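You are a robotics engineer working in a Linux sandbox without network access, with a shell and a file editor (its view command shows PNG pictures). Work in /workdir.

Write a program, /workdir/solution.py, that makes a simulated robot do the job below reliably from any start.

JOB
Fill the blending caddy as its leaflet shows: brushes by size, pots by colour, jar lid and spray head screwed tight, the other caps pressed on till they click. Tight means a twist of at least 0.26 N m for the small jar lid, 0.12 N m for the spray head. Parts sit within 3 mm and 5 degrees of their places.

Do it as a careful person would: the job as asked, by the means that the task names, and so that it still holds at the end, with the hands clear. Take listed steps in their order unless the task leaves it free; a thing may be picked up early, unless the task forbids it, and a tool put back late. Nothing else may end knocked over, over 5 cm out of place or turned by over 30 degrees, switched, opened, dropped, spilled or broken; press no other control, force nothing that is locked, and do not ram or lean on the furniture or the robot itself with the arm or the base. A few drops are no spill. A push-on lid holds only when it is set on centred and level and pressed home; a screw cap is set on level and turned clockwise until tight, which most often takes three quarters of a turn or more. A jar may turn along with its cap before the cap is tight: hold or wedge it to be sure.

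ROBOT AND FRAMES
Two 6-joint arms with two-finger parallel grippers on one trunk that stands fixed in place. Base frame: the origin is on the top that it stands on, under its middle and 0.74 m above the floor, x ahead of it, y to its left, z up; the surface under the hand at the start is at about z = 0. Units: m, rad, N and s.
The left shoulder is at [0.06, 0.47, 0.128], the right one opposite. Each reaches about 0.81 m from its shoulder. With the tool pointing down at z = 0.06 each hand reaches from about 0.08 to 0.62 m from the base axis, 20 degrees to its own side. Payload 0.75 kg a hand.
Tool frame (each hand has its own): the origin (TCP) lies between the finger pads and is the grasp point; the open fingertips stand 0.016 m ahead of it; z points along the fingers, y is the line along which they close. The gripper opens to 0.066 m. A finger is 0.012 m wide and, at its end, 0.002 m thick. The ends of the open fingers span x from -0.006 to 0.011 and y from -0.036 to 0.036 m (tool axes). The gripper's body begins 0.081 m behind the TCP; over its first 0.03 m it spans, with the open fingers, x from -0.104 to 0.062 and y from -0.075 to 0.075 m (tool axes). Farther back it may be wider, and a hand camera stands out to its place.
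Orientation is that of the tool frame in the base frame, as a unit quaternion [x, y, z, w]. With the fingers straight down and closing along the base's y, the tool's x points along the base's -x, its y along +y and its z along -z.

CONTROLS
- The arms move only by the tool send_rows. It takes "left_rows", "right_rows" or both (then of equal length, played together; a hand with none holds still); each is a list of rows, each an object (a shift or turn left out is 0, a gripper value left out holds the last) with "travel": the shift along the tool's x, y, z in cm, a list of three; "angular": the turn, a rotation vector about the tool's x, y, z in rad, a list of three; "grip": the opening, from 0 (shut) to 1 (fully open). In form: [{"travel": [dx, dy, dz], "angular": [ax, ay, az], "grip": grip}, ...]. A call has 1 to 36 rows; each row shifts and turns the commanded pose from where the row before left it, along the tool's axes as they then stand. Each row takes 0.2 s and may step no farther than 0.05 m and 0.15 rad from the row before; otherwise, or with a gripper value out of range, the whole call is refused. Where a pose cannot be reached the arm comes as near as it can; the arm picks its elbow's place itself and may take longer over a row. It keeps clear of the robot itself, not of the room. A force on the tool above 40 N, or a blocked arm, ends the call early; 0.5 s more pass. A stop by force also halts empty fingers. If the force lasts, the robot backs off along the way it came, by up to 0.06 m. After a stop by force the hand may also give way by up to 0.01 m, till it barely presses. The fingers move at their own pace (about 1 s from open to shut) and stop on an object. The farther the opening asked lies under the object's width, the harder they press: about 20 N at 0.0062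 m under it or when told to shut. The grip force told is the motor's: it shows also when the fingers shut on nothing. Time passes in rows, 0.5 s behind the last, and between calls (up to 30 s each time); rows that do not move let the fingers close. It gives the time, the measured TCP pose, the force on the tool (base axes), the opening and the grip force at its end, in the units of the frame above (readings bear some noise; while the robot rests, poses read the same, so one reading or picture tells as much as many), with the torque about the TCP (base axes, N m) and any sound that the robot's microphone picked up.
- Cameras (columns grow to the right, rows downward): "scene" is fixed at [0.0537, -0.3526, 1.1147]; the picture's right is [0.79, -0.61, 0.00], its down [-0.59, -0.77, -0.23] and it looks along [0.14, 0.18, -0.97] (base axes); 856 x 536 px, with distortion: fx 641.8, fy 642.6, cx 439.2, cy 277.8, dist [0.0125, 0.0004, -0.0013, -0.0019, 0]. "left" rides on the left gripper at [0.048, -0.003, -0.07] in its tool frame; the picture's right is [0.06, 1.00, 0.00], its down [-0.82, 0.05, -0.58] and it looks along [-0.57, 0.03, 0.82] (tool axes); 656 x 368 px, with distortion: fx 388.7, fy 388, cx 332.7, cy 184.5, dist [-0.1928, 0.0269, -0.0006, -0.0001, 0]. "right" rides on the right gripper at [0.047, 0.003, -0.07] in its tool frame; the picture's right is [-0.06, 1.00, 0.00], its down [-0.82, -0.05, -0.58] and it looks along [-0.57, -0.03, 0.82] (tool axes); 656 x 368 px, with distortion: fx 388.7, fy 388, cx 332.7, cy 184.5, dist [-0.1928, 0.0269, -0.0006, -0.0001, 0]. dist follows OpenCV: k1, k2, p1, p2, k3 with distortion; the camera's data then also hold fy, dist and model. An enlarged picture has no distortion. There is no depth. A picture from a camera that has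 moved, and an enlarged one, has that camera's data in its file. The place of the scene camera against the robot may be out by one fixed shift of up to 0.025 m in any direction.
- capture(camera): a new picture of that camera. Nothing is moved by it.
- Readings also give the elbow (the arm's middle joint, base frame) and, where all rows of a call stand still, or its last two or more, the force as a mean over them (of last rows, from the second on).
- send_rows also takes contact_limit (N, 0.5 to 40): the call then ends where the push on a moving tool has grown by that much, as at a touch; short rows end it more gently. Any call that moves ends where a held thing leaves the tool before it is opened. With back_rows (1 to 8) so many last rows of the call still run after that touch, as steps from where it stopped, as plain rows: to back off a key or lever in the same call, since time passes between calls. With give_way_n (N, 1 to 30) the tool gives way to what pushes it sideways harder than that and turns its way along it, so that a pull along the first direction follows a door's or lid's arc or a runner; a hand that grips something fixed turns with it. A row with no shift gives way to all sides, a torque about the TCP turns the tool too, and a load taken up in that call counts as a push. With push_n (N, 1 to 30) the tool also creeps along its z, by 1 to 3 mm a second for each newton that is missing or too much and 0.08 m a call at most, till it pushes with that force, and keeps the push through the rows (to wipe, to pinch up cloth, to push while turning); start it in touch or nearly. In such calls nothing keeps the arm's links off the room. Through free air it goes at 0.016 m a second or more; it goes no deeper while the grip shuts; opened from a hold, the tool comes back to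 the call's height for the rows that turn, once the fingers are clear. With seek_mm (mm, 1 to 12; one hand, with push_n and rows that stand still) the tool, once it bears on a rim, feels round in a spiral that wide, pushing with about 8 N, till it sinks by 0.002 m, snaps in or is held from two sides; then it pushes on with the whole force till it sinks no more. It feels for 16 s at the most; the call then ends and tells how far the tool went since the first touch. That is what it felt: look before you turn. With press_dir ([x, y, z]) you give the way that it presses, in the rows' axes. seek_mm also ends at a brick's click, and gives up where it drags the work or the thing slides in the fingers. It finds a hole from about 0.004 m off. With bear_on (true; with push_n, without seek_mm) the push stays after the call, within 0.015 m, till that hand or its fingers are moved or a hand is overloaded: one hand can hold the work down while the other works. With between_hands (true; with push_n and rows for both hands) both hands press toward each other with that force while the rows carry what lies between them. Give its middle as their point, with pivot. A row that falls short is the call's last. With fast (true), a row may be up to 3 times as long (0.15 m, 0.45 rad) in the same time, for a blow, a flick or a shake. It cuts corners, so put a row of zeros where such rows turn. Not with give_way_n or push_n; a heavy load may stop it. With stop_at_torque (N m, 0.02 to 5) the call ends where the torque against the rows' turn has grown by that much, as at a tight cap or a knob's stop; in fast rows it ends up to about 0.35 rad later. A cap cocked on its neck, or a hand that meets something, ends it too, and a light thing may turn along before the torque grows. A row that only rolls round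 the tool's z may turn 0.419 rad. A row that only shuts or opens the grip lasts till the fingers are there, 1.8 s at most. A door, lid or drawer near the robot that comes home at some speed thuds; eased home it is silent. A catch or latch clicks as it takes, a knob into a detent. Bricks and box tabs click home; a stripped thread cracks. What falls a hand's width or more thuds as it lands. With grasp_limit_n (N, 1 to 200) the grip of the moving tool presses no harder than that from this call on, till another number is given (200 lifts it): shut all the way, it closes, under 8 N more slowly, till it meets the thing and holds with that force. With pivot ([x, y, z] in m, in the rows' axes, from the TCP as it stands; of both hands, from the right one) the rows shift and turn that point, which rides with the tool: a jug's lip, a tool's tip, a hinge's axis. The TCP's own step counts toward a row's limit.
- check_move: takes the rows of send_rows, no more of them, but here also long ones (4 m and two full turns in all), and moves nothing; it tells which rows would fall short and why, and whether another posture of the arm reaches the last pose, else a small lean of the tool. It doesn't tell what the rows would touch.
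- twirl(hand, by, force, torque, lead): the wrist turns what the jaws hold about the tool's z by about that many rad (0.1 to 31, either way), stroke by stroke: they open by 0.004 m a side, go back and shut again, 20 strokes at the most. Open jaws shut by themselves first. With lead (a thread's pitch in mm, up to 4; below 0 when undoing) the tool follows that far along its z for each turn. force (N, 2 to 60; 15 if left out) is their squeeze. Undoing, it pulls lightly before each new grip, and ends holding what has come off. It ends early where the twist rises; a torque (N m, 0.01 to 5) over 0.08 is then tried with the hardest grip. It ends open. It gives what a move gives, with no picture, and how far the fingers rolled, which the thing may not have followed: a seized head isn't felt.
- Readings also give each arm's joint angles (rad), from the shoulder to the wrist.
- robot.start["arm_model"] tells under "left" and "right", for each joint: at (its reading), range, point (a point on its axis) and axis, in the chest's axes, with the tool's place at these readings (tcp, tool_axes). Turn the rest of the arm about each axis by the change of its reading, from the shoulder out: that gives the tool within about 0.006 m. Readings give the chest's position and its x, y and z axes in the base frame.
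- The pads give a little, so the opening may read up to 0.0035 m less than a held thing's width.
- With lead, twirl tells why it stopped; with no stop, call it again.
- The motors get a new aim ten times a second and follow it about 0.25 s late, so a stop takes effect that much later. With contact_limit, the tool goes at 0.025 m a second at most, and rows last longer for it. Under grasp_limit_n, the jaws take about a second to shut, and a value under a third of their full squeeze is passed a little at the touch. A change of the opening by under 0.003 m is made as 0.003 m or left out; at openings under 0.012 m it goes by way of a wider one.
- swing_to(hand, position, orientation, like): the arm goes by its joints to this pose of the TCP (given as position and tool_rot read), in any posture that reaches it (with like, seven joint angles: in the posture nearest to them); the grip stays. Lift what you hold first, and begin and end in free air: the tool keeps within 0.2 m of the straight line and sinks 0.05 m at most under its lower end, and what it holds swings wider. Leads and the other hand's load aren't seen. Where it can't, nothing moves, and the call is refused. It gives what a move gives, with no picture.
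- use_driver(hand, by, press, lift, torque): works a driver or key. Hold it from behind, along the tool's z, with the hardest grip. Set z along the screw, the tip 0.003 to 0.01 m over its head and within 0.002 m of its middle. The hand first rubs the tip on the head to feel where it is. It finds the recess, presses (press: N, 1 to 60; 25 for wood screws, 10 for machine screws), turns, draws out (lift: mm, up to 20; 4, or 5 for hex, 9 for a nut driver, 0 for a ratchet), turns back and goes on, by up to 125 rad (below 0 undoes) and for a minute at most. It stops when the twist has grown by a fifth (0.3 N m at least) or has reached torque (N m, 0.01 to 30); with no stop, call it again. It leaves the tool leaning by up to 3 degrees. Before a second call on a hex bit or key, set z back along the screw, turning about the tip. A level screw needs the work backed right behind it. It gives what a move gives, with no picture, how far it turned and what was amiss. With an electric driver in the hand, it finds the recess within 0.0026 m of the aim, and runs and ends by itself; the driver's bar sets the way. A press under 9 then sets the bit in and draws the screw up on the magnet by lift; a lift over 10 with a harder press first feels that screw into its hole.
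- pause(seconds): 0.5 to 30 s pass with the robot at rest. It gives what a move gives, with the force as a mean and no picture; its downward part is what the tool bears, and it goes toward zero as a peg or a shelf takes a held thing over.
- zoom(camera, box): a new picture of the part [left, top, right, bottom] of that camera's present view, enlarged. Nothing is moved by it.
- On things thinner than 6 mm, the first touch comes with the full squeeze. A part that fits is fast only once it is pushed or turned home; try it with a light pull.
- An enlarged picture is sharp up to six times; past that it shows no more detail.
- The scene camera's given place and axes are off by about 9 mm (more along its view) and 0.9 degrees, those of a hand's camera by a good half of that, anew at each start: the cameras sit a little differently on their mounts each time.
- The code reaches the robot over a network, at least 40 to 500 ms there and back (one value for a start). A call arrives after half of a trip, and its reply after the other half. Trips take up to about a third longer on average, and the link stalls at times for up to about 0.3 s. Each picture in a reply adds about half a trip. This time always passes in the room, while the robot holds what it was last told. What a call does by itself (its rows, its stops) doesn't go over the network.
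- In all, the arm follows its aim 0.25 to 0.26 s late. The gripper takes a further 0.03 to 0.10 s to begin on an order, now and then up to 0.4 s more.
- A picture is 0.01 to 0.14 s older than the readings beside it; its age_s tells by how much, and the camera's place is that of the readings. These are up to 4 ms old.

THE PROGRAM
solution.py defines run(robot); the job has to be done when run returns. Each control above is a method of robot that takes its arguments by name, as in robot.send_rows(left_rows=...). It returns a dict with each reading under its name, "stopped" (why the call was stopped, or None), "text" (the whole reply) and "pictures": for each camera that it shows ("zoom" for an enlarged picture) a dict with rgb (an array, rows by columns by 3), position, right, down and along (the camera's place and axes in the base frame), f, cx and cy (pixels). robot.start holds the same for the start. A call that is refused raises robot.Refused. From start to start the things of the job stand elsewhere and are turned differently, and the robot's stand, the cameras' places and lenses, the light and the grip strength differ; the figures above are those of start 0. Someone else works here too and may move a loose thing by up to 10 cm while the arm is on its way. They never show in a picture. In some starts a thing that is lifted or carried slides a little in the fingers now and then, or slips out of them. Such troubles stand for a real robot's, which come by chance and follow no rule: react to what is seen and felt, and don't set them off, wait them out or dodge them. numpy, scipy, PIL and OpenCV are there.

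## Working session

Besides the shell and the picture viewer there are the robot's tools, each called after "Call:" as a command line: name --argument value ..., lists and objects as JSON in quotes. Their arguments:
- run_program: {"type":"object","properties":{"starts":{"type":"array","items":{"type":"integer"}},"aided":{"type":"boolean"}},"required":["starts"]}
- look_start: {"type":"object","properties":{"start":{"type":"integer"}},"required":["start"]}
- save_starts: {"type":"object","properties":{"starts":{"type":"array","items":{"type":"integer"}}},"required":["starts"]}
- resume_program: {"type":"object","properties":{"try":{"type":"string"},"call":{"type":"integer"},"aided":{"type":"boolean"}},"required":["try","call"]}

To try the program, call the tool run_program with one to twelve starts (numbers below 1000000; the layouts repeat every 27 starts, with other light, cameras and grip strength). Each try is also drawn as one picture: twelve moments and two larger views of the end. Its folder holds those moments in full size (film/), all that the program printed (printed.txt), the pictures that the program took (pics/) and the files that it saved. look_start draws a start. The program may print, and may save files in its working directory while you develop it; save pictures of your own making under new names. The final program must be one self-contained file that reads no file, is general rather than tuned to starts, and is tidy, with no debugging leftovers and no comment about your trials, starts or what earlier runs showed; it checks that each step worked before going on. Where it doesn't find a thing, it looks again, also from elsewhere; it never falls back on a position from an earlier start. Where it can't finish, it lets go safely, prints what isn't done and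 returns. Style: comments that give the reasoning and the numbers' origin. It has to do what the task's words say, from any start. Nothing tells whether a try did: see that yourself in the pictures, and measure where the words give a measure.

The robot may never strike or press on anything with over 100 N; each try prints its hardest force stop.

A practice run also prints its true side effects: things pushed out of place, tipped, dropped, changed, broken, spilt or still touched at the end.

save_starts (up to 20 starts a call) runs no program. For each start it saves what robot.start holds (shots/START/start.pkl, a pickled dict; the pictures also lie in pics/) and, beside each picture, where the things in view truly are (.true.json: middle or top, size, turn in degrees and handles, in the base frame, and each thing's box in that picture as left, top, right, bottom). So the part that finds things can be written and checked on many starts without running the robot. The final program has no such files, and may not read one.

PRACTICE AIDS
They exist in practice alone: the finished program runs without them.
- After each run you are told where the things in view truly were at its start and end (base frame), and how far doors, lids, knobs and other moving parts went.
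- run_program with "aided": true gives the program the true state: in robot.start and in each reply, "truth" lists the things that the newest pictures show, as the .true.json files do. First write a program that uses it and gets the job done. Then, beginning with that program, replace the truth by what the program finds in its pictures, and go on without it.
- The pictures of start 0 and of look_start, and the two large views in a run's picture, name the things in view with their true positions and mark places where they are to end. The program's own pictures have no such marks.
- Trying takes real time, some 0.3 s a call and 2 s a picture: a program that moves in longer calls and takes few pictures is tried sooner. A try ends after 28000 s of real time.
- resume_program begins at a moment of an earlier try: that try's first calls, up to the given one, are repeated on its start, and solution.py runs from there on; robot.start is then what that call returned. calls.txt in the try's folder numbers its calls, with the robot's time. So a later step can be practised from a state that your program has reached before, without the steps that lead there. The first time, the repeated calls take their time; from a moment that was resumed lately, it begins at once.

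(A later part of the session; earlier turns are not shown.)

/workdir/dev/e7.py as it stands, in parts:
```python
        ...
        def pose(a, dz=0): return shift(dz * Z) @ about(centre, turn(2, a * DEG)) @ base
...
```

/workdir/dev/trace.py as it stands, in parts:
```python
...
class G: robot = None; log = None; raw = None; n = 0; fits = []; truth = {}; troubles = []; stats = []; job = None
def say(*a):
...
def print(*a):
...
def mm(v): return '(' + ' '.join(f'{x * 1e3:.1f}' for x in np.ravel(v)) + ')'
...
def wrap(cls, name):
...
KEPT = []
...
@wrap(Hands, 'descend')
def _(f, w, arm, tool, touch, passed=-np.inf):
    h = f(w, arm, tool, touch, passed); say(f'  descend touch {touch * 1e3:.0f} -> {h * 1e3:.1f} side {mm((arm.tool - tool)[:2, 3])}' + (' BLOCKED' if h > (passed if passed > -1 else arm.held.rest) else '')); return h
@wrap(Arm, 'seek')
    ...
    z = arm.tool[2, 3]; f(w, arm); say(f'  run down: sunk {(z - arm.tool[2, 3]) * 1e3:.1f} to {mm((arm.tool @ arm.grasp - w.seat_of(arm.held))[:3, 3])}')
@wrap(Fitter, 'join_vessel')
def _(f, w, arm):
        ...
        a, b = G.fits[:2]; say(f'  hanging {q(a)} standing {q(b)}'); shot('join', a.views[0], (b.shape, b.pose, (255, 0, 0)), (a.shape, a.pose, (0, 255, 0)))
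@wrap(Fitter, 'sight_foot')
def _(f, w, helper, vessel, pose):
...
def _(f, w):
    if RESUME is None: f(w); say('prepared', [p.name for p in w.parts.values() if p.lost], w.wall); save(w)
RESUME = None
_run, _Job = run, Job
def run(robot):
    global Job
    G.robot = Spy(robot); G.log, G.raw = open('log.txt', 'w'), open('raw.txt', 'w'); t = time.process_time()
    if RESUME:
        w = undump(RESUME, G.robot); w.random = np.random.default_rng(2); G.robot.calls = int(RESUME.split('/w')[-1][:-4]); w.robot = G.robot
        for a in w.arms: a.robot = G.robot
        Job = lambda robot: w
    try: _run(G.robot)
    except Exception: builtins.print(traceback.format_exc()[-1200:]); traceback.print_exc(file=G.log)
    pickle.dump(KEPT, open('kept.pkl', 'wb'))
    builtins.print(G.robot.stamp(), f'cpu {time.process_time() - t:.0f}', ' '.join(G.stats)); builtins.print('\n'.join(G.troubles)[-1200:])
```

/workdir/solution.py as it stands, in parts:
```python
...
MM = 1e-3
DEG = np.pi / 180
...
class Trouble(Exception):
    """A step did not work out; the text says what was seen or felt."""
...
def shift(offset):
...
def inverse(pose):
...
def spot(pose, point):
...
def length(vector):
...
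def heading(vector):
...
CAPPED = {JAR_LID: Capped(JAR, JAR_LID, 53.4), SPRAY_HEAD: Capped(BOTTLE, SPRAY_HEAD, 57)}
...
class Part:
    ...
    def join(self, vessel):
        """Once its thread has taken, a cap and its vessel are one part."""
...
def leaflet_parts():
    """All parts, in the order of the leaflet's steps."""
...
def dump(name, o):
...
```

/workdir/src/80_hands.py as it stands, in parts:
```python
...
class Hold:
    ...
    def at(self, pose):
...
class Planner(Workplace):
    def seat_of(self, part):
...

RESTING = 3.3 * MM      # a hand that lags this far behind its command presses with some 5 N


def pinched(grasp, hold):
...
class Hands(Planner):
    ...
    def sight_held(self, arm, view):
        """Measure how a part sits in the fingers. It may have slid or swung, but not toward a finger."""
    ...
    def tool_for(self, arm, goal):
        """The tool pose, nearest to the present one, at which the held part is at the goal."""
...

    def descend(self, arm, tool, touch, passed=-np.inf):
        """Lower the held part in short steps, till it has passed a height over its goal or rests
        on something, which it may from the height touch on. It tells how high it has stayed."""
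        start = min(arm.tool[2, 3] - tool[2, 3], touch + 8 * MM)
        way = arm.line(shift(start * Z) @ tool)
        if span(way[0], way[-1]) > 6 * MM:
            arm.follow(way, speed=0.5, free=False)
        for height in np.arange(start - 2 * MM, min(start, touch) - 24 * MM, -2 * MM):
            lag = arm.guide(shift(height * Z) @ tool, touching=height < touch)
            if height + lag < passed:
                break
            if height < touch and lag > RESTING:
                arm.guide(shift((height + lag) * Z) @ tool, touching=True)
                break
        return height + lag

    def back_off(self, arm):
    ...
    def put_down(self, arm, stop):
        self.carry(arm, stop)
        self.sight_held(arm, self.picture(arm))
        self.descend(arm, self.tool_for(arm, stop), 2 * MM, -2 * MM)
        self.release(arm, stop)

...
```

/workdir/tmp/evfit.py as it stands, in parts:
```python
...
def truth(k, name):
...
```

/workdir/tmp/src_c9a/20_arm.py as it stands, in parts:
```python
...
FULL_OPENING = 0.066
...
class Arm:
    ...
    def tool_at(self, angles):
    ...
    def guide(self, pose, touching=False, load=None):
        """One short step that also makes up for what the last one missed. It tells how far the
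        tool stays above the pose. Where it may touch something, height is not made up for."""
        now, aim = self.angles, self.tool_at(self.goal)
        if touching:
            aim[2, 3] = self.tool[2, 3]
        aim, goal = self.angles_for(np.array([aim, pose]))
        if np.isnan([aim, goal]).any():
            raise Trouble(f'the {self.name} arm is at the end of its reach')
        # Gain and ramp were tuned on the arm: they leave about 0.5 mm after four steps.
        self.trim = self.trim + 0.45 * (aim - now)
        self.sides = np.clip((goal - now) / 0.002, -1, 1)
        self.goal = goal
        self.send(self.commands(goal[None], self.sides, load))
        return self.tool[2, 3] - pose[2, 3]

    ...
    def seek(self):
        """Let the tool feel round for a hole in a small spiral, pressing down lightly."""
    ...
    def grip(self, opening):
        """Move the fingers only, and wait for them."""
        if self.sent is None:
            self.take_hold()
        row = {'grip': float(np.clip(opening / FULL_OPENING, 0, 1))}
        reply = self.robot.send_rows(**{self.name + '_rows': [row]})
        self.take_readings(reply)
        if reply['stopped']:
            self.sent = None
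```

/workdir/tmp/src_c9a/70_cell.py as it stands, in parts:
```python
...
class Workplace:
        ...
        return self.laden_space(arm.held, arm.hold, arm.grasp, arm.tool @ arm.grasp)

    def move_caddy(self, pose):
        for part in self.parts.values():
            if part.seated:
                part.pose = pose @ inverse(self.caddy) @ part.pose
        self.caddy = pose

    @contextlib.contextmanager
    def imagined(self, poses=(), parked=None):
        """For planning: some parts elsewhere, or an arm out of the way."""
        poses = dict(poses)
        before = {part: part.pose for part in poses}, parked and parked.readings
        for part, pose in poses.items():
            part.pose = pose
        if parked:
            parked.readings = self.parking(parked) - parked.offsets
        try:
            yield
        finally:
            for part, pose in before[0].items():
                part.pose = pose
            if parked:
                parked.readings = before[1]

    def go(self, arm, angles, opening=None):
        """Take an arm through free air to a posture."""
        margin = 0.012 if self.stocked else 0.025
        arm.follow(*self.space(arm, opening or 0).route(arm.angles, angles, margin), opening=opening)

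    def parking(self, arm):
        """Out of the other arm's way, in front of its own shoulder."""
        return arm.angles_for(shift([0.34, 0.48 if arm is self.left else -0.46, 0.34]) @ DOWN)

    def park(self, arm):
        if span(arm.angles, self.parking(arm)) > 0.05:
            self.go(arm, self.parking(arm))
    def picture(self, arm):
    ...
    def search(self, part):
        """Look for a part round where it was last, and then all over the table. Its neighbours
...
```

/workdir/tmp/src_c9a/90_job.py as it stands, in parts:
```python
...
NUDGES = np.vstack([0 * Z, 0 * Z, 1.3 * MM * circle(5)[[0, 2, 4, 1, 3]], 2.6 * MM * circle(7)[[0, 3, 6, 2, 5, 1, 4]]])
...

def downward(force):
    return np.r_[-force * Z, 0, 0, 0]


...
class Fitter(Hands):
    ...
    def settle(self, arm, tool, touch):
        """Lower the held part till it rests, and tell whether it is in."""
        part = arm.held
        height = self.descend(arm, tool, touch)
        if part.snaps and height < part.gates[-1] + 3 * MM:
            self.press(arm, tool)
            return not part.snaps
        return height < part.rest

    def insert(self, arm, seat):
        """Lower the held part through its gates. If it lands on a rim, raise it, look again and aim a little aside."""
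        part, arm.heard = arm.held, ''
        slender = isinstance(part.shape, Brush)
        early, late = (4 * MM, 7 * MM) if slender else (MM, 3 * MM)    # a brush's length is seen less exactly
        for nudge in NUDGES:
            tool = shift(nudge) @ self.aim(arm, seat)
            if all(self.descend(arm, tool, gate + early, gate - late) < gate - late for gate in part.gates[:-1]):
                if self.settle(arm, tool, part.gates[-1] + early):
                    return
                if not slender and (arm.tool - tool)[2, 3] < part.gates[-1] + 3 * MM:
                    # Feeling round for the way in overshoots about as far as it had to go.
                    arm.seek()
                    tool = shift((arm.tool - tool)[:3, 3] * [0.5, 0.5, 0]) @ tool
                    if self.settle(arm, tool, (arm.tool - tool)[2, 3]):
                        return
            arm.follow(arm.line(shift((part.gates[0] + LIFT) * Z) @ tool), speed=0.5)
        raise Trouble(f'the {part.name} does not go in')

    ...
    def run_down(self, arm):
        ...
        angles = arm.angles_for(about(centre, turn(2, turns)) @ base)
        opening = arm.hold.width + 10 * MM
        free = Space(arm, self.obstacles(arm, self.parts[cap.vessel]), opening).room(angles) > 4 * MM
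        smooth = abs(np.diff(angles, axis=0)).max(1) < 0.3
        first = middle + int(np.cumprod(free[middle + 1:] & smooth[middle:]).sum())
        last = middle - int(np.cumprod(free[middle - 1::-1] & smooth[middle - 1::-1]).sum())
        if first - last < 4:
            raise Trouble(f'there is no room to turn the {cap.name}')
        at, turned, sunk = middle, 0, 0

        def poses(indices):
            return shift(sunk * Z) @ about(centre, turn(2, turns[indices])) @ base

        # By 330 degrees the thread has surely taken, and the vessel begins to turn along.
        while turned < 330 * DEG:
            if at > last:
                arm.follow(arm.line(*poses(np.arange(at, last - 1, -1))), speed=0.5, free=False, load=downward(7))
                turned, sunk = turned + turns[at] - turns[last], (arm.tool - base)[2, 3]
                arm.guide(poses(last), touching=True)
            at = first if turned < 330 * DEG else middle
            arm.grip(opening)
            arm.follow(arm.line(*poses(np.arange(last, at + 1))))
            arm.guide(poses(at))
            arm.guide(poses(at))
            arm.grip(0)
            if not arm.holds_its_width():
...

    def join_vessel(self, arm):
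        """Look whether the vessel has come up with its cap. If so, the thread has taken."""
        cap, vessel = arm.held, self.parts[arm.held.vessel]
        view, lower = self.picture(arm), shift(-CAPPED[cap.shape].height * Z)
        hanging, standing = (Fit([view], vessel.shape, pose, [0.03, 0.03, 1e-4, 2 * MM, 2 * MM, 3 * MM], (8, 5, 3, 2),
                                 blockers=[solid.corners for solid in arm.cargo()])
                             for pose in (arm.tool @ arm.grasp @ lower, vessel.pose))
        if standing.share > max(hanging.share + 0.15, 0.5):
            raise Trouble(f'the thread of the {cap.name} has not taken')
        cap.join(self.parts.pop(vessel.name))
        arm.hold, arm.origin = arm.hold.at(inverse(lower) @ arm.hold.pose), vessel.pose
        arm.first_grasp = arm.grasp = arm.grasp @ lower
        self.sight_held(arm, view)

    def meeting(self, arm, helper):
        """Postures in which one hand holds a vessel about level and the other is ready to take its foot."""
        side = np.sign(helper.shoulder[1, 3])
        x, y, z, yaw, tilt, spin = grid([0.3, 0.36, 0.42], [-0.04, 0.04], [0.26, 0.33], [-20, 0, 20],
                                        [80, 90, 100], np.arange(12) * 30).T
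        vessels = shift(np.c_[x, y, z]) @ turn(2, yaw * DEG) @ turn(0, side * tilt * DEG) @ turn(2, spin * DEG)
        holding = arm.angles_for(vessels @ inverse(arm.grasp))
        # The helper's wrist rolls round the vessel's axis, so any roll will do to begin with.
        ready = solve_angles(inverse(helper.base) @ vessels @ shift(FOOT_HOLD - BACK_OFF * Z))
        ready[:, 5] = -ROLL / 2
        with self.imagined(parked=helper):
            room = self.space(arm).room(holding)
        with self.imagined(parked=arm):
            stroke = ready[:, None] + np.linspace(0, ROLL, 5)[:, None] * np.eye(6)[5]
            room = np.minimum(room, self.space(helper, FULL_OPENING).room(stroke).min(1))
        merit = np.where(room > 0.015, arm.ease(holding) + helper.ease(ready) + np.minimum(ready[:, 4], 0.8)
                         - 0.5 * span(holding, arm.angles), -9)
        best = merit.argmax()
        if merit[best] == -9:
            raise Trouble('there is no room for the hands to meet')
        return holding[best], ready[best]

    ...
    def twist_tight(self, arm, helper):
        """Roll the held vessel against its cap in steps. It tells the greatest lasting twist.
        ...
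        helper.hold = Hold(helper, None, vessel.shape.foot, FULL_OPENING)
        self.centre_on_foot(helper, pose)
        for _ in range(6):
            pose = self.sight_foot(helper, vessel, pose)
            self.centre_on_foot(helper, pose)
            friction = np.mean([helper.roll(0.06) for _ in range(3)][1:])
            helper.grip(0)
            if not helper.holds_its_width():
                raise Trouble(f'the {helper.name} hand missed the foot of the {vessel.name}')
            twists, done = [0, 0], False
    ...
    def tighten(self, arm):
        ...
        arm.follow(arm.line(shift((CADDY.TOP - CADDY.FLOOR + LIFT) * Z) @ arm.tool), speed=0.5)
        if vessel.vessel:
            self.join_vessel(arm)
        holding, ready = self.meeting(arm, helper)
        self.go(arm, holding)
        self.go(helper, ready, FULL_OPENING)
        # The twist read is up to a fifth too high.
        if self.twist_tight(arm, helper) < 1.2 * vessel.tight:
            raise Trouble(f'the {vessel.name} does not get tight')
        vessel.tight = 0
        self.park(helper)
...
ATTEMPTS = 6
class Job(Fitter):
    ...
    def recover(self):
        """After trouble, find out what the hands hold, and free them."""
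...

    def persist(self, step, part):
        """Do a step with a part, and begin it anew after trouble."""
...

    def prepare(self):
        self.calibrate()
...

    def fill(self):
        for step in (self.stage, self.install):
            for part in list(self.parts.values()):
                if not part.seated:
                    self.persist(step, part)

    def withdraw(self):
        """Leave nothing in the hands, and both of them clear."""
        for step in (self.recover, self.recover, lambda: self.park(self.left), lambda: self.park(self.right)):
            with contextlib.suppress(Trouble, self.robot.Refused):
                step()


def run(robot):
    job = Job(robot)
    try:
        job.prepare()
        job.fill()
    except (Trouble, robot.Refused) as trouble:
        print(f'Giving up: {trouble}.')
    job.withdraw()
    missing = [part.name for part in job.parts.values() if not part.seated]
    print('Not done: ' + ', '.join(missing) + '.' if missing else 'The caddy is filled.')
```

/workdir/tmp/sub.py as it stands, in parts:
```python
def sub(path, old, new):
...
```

```bash
cd /workdir/tmp && cut -c1-20,66- o1.txt | tail -18; cat > e1.py <<'E'
from sub import sub
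sub('src/20_arm.py', '''tool stays above the pose. Where it may touch something, height is not made up for."""
        now, aim = self.angles, self.tool_at(self.goal)
        if touching:
            aim[2, 3] = self.tool[2, 3]
''', '''tool stays above the pose. Where it may touch something, only a slow drift in height is made up for."""
        now, aim = self.angles, self.tool_at(self.goal)
        if touching:
            aim[2, 3] = np.clip(aim[2, 3], self.tool[2, 3] - 0.4 * MM, self.tool[2, 3] + 0.4 * MM)
''')
sub('src/20_arm.py', '''        """Move the fingers only, and wait for them."""''', '''        """Move the fingers only, and wait for them. Under a full squeeze a thin tube would read as nothing."""''')
sub('src/20_arm.py', '''        reply = self.robot.send_rows(**{self.name + '_rows': [row]})
''', '''        thin = opening == 0 and self.hold.width < 6 * MM
        reply = self.robot.send_rows(**{self.name + '_rows': [row]}, grasp_limit_n=12 if thin else 200)
''')
sub('src/80_hands.py', '''    def descend(self, arm, tool, touch, passed=-np.inf):
        """Lower the held part in short steps, till it has passed a height over its goal or rests
        on something, which it may from the height touch on. It tells how high it has stayed."""''', '''    def descend(self, arm, tool, touch):
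        """Lower the held part in short steps till it rests on something, which it may from the height
        touch on. It tells how high over its goal it has stayed; at DEEPEST it has met nothing."""''')
sub('src/80_hands.py', '''min(start, touch) - 24 * MM, -2 * MM):
            lag = arm.guide(shift(height * Z) @ tool, touching=height < touch)
            if height + lag < passed:
                break
            if height < touch and lag > RESTING:
                arm.guide(shift((height + lag) * Z) @ tool, touching=True)
                break
        return height + lag
''', '''DEEPEST - RESTING, -2 * MM):
            lag = arm.guide(shift(height * Z) @ tool, touching=height < touch)
            if height < touch and lag > RESTING:
                arm.guide(shift((height + lag) * Z) @ tool, touching=True)
                return height + lag
        return DEEPEST
''')
sub('src/80_hands.py', '''presses with some 5 N
''', '''presses with some 5 N
DEEPEST = -9 * MM       # lower than this under its goal, the fingers would meet what the part should
''')
sub('src/80_hands.py', "self.descend(arm, self.tool_for(arm, stop), 2 * MM, -2 * MM)", "self.descend(arm, self.tool_for(arm, stop), 4 * MM)")
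sub('src/90_job.py', '''        return height < part.rest

''', '''        return DEEPEST < height < part.rest

''')
sub('src/90_job.py', '''        early, late = (4 * MM, 7 * MM) if slender else (MM, 3 * MM)    # a brush's length is seen less exactly
        for nudge in NUDGES:
            tool = shift(nudge) @ self.aim(arm, seat)
            if all(self.descend(arm, tool, gate + early, gate - late) < gate - late for gate in part.gates[:-1]):
                if self.settle(arm, tool, part.gates[-1] + early):
                    return
                if not slender and (arm.tool - tool)[2, 3] < part.gates[-1] + 3 * MM:
                    # Feeling round for the way in overshoots about as far as it had to go.
                    arm.seek()
                    tool = shift((arm.tool - tool)[:3, 3] * [0.5, 0.5, 0]) @ tool
                    if self.settle(arm, tool, (arm.tool - tool)[2, 3]):
                        return
''', '''        for nudge in NUDGES[:7 if slender else None]:
            tool = shift(nudge) @ self.aim(arm, seat)
            # A brush's length is seen less exactly.
            if self.settle(arm, tool, part.gates[0] + (5 if slender else 1) * MM):
                return
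            if not slender and 0 < (arm.tool - tool)[2, 3] < part.gates[-1] + 3 * MM:
                # Feeling round for the way in overshoots about as far as it had to go.
                arm.seek()
                tool = shift((arm.tool - tool)[:3, 3] * [0.5, 0.5, 0]) @ tool
                if self.settle(arm, tool, (arm.tool - tool)[2, 3]):
                    return
''')
sub('src/90_job.py', '''        at, turned, sunk = middle, 0, 0
''', '''        at, turned, sunk = middle, 0, 0
        thread = max(centre[2] - self.seat_of(cap)[2, 3], 0)    # if the hand sinks more, it has slid down the cap
''')
sub('src/90_job.py', "turns[at] - turns[last], (arm.tool - base)[2, 3]", "turns[at] - turns[last], max((arm.tool - base)[2, 3], -thread)")
old = open('../src/90_job.py').read()
a, b = old.index('    def join_vessel'), old.index('    def meeting')
sub('src/90_job.py', old[a:b], '''    @contextlib.contextmanager
    def joined(self, arm):
        """Take the held cap and its vessel for one part. If the other hand then finds no vessel
        under the cap, the thread has not taken, and they are two again."""
        cap, hold, grasp, origin = arm.held, arm.hold, arm.grasp, arm.origin
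        if not cap.vessel:
            yield
            return
        vessel, apart, lower = self.parts[cap.vessel], dict(vars(cap)), shift(-CAPPED[cap.shape].height * Z)
        cap.join(vessel)
        arm.hold, arm.origin, vessel.pose = hold.at(inverse(lower) @ hold.pose), vessel.pose, None
        arm.first_grasp = arm.grasp = grasp @ lower
        try:
            yield
        except Unscrewed:
            vars(cap).update(apart)
            arm.hold, arm.first_grasp, arm.grasp, arm.origin = hold, grasp, grasp, origin
            vessel.pose, vessel.lost, vessel.seated = self.seat_of(vessel), True, False
            raise

''')
sub('src/90_job.py', '''                raise Trouble(f'the {helper.name} hand missed the foot of the {vessel.name}')''',
'''                raise (Unscrewed if helper.opening < 6 * MM else Trouble)(f'the {helper.name} hand found no foot to hold')''')
sub('src/90_job.py', '''        if vessel.vessel:
            self.join_vessel(arm)
        holding, ready = self.meeting(arm, helper)
        self.go(arm, holding)
        self.go(helper, ready, FULL_OPENING)
        # The twist read is up to a fifth too high.
        if self.twist_tight(arm, helper) < 1.2 * vessel.tight:
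            raise Trouble(f'the {vessel.name} does not get tight')
''', '''        with self.joined(arm):
            self.sight_held(arm, self.picture(arm))
            holding, ready = self.meeting(arm, helper)
            self.go(arm, holding)
            self.go(helper, ready, FULL_OPENING)
            # The twist read is up to a fifth too high.
            if self.twist_tight(arm, helper) < 1.2 * vessel.tight:
                raise Trouble(f'the {vessel.name} does not get tight')
''')
sub('src/90_job.py', '''def downward(force):''', '''class Unscrewed(Trouble):
    """A cap has come up without its vessel."""


def downward(force):''')
old = open('../src/90_job.py').read()
a, b = old.index('    def persist'), old.index('    def prepare')
sub('src/90_job.py', old[a:b], '''    def attempt(self, step, part):
        """Try a step with a part, and tell whether it went without trouble."""
        try:
            if part.lost:
                self.search(part)
            step(part)
            return True
        except (Trouble, self.robot.Refused) as trouble:
            print(f'Trouble: {trouble}.')
            self.free_hands()
            return False

    def free_hands(self):
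        for _ in range(ATTEMPTS):
            try:
                return self.recover()
            except (Trouble, self.robot.Refused) as trouble:
                print(f'Trouble: {trouble}.')
        raise Trouble('the hands cannot be freed')

    def to_do(self):
        return [part for part in self.parts.values() if not part.seated]

''')
old = open('../src/90_job.py').read()
a, b = old.index('    def fill'), old.index('def run(robot)')
sub('src/90_job.py', old[a:b], '''    def fill(self):
        for part in self.to_do():
            any(self.attempt(self.stage, part) for _ in range(3))
        attempts = collections.Counter()
        while self.to_do():
            part = self.to_do()[0]
            if attempts[part] == ATTEMPTS:
                raise Trouble(f'{ATTEMPTS} attempts with the {part.name} have failed')
            attempts[part] += 1
            self.attempt(self.install, part)

    def withdraw(self):
        """Leave both hands clear."""
        for arm in self.arms:
            with contextlib.suppress(Trouble, self.robot.Refused):
                self.park(arm)


''')
sub('src/90_job.py', "missing = [part.name for part in job.parts.values() if not part.seated]", "missing = [part.name for part in job.to_do()]")
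sub('src/70_cell.py', "            if part.seated:\n", "            if part.seated and part.pose is not None:\n")
# trace
sub('dev/trace.py', '''def _(f, w, arm, tool, touch, passed=-np.inf):
    h = f(w, arm, tool, touch, passed); say(f'  descend touch {touch * 1e3:.0f} -> {h * 1e3:.1f} side {mm((arm.tool - tool)[:2, 3])}' + (' BLOCKED' if h > (passed if passed > -1 else arm.held.rest) else '')); return h''',
'''def _(f, w, arm, tool, touch):
    h = f(w, arm, tool, touch); say(f'  descend touch {touch * 1e3:.0f} -> {h * 1e3:.1f} side {mm((arm.tool - tool)[:2, 3])}' + (' BLOCKED' if h > arm.held.rest else ' AIR' if h == DEEPEST else '')); return h''')
old = open('../dev/trace.py').read()
a, b = old.index("@wrap(Fitter, 'join_vessel')"), old.index("@wrap(Fitter, 'sight_foot')")
sub('dev/trace.py', old[a:b], '')
sub('dev/trace.py', "    pickle.dump(KEPT, open('kept.pkl', 'wb'))\n", "    pickle.dump(KEPT, open('kept.pkl', 'wb'))\n    with contextlib.suppress(Exception): builtins.print(judge())\n")
sub('dev/trace.py', "RESUME = None\n", '''def judge():
    """Offsets of the parts from their seats by the last truth (aided runs only)."""
    if not G.truth: return ''
    w = G.job; r = G.robot.capture(camera='scene'); t = r.get('truth', []); t = t['things'] if isinstance(t, dict) else t
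    for x in t: G.truth[x['name']] = x
    pickle.dump((G.truth, w.caddy), open('end.pkl', 'wb'))
    c = G.truth['blending caddy']; frame = w.caddy.copy(); frame[:2, 3] = c['centre'][:2]; out = []
    for name, x in G.truth.items():
        key = name.replace('blending ', '').replace('paint ', '').replace('small mist ', '').replace('small retarder ', '').replace('rinse ', '').replace('brush bridge', 'bridge').replace('pot lid', 'lid')
        part = leaflet_parts().get(key)
        if part is None: continue
        d = spot(inverse(frame), x['centre']) - spot(part.seat, part.shape.top / 2 * Z); off = length(d[:2]) / MM
        yaw = (x['yaw'] - heading(frame[:3, 0]) / DEG + 45) % 90 - 45
        if 'brush' in key: out.append(f'{key[:3]} {off:.1f}/{x["tilt"]}/{yaw:.0f}')
        elif off > 2.2 or x['tilt'] > 2 or abs(d[2]) > 2 * MM: out.append(f'{key} {mm(d)}/{x["tilt"]}')
    return ' | '.join(out)
RESUME = None
''')
sub('dev/trace.py', "    if RESUME is None: f(w);", "    G.job = w\n    if RESUME is None: f(w);")
E
python3 e1.py; cd ..; python3 build.py dev/trace.py; python3 -c "import ast;ast.parse(open('solution.py').read())"; python3 -m pyflakes solution.py 2>&1 | head; sed -n '/def recover/,/def attempt/p' src/90_job.py
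```

```text
t0 black brush  -55    0.3) first (  0.7   1.0  -4.1) held (  0.7   0.4  -4.4) swing -0.5
t1 black brush  -75   -0.0) first (  1.6   0.9  -1.8) held (  1.2   0.5  -2.0) swing -0.3
t1 red brush    -75   -0.4) first (  0.2   0.8  -0.1) held ( -0.4   0.5  -0.7) swing -0.1
t1 blue brush    55   -0.4) first ( -0.4  -0.3  -1.4) held (  0.2  -0.0  -2.6) swing  0.4
t1 green brush  -75    0.3) first ( -0.9   0.7  -0.6) held ( -0.6   0.3  -0.8) swing -0.2
t1 white brush  -55    0.7) first ( -0.8   0.8   0.9) held ( -1.2   0.5   0.3) swing -0.4
t2 black brush  -75    0.7) first ( -0.8   0.1  -2.3) held ( -0.9   0.2  -2.5) swing  0.0
t2 red brush    -75   -0.5) first ( -0.1  -0.1  -2.3) held ( -0.8   0.3  -2.7) swing -0.1
t2 blue brush   -75   -0.1) first ( -0.2   0.2  -0.7) held ( -0.3   0.5  -0.8) swing -0.1
t2 green brush  -65   -0.0) first (  1.0  -0.5  -1.7) held (  0.9  -0.4  -1.5) swing -0.1
t2 white brush  -65    1.1) first ( -0.2   0.3  -0.3) held ( -0.2   0.6  -0.4) swing -0.3
t3 black brush  -75   -0.2) first (  1.2  -0.0  -2.9) held (  0.8   0.0  -1.6) swing -0.2
t3 red brush    -75   -0.6) first ( -0.3   0.5  -1.9) held ( -0.4   0.4  -1.4) swing  0.0
t3 blue brush   -75    0.2) first ( -0.6   1.3  -0.0) held ( -0.8   1.3  -0.6) swing -0.1
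t3 green brush  -55   -0.2) first (  0.5   0.4  -0.9) held ( -0.1   0.5  -1.0) swing -0.2
t3 white brush  -65    0.8) first ( -0.6   0.9  -1.5) held ( -0.2   0.5  -1.0) swing -0.2
mean (  0.2  -0.2      0.4  -1.5) 
std  (  1.6   0.4      0.3   1.1)
python3.13: No module named pyflakes
    def recover(self):
        """After trouble, find out what the hands hold, and free them."""
        for arm in self.arms:
            if arm.hold is not None:
                arm.take_hold()
            if arm.held is not None and not arm.holds_its_width():
                part, pose = arm.held, arm.tool @ arm.grasp
                part.pose = pose if self.over_seat(part, pose) else shift(pose[:3, 3] * [1, 1, 0]) @ part.shape.attitudes[0]
                part.lost, arm.held = True, None
            if arm.held is None and arm.hold is not None:
                self.back_off(arm)
        for arm in self.arms:
            if arm.held is not None:
                with contextlib.suppress(Trouble):
                    self.lift(arm)
                self.park(self.other(arm))
                self.set_aside(arm)

    def attempt(self, step, part):
```

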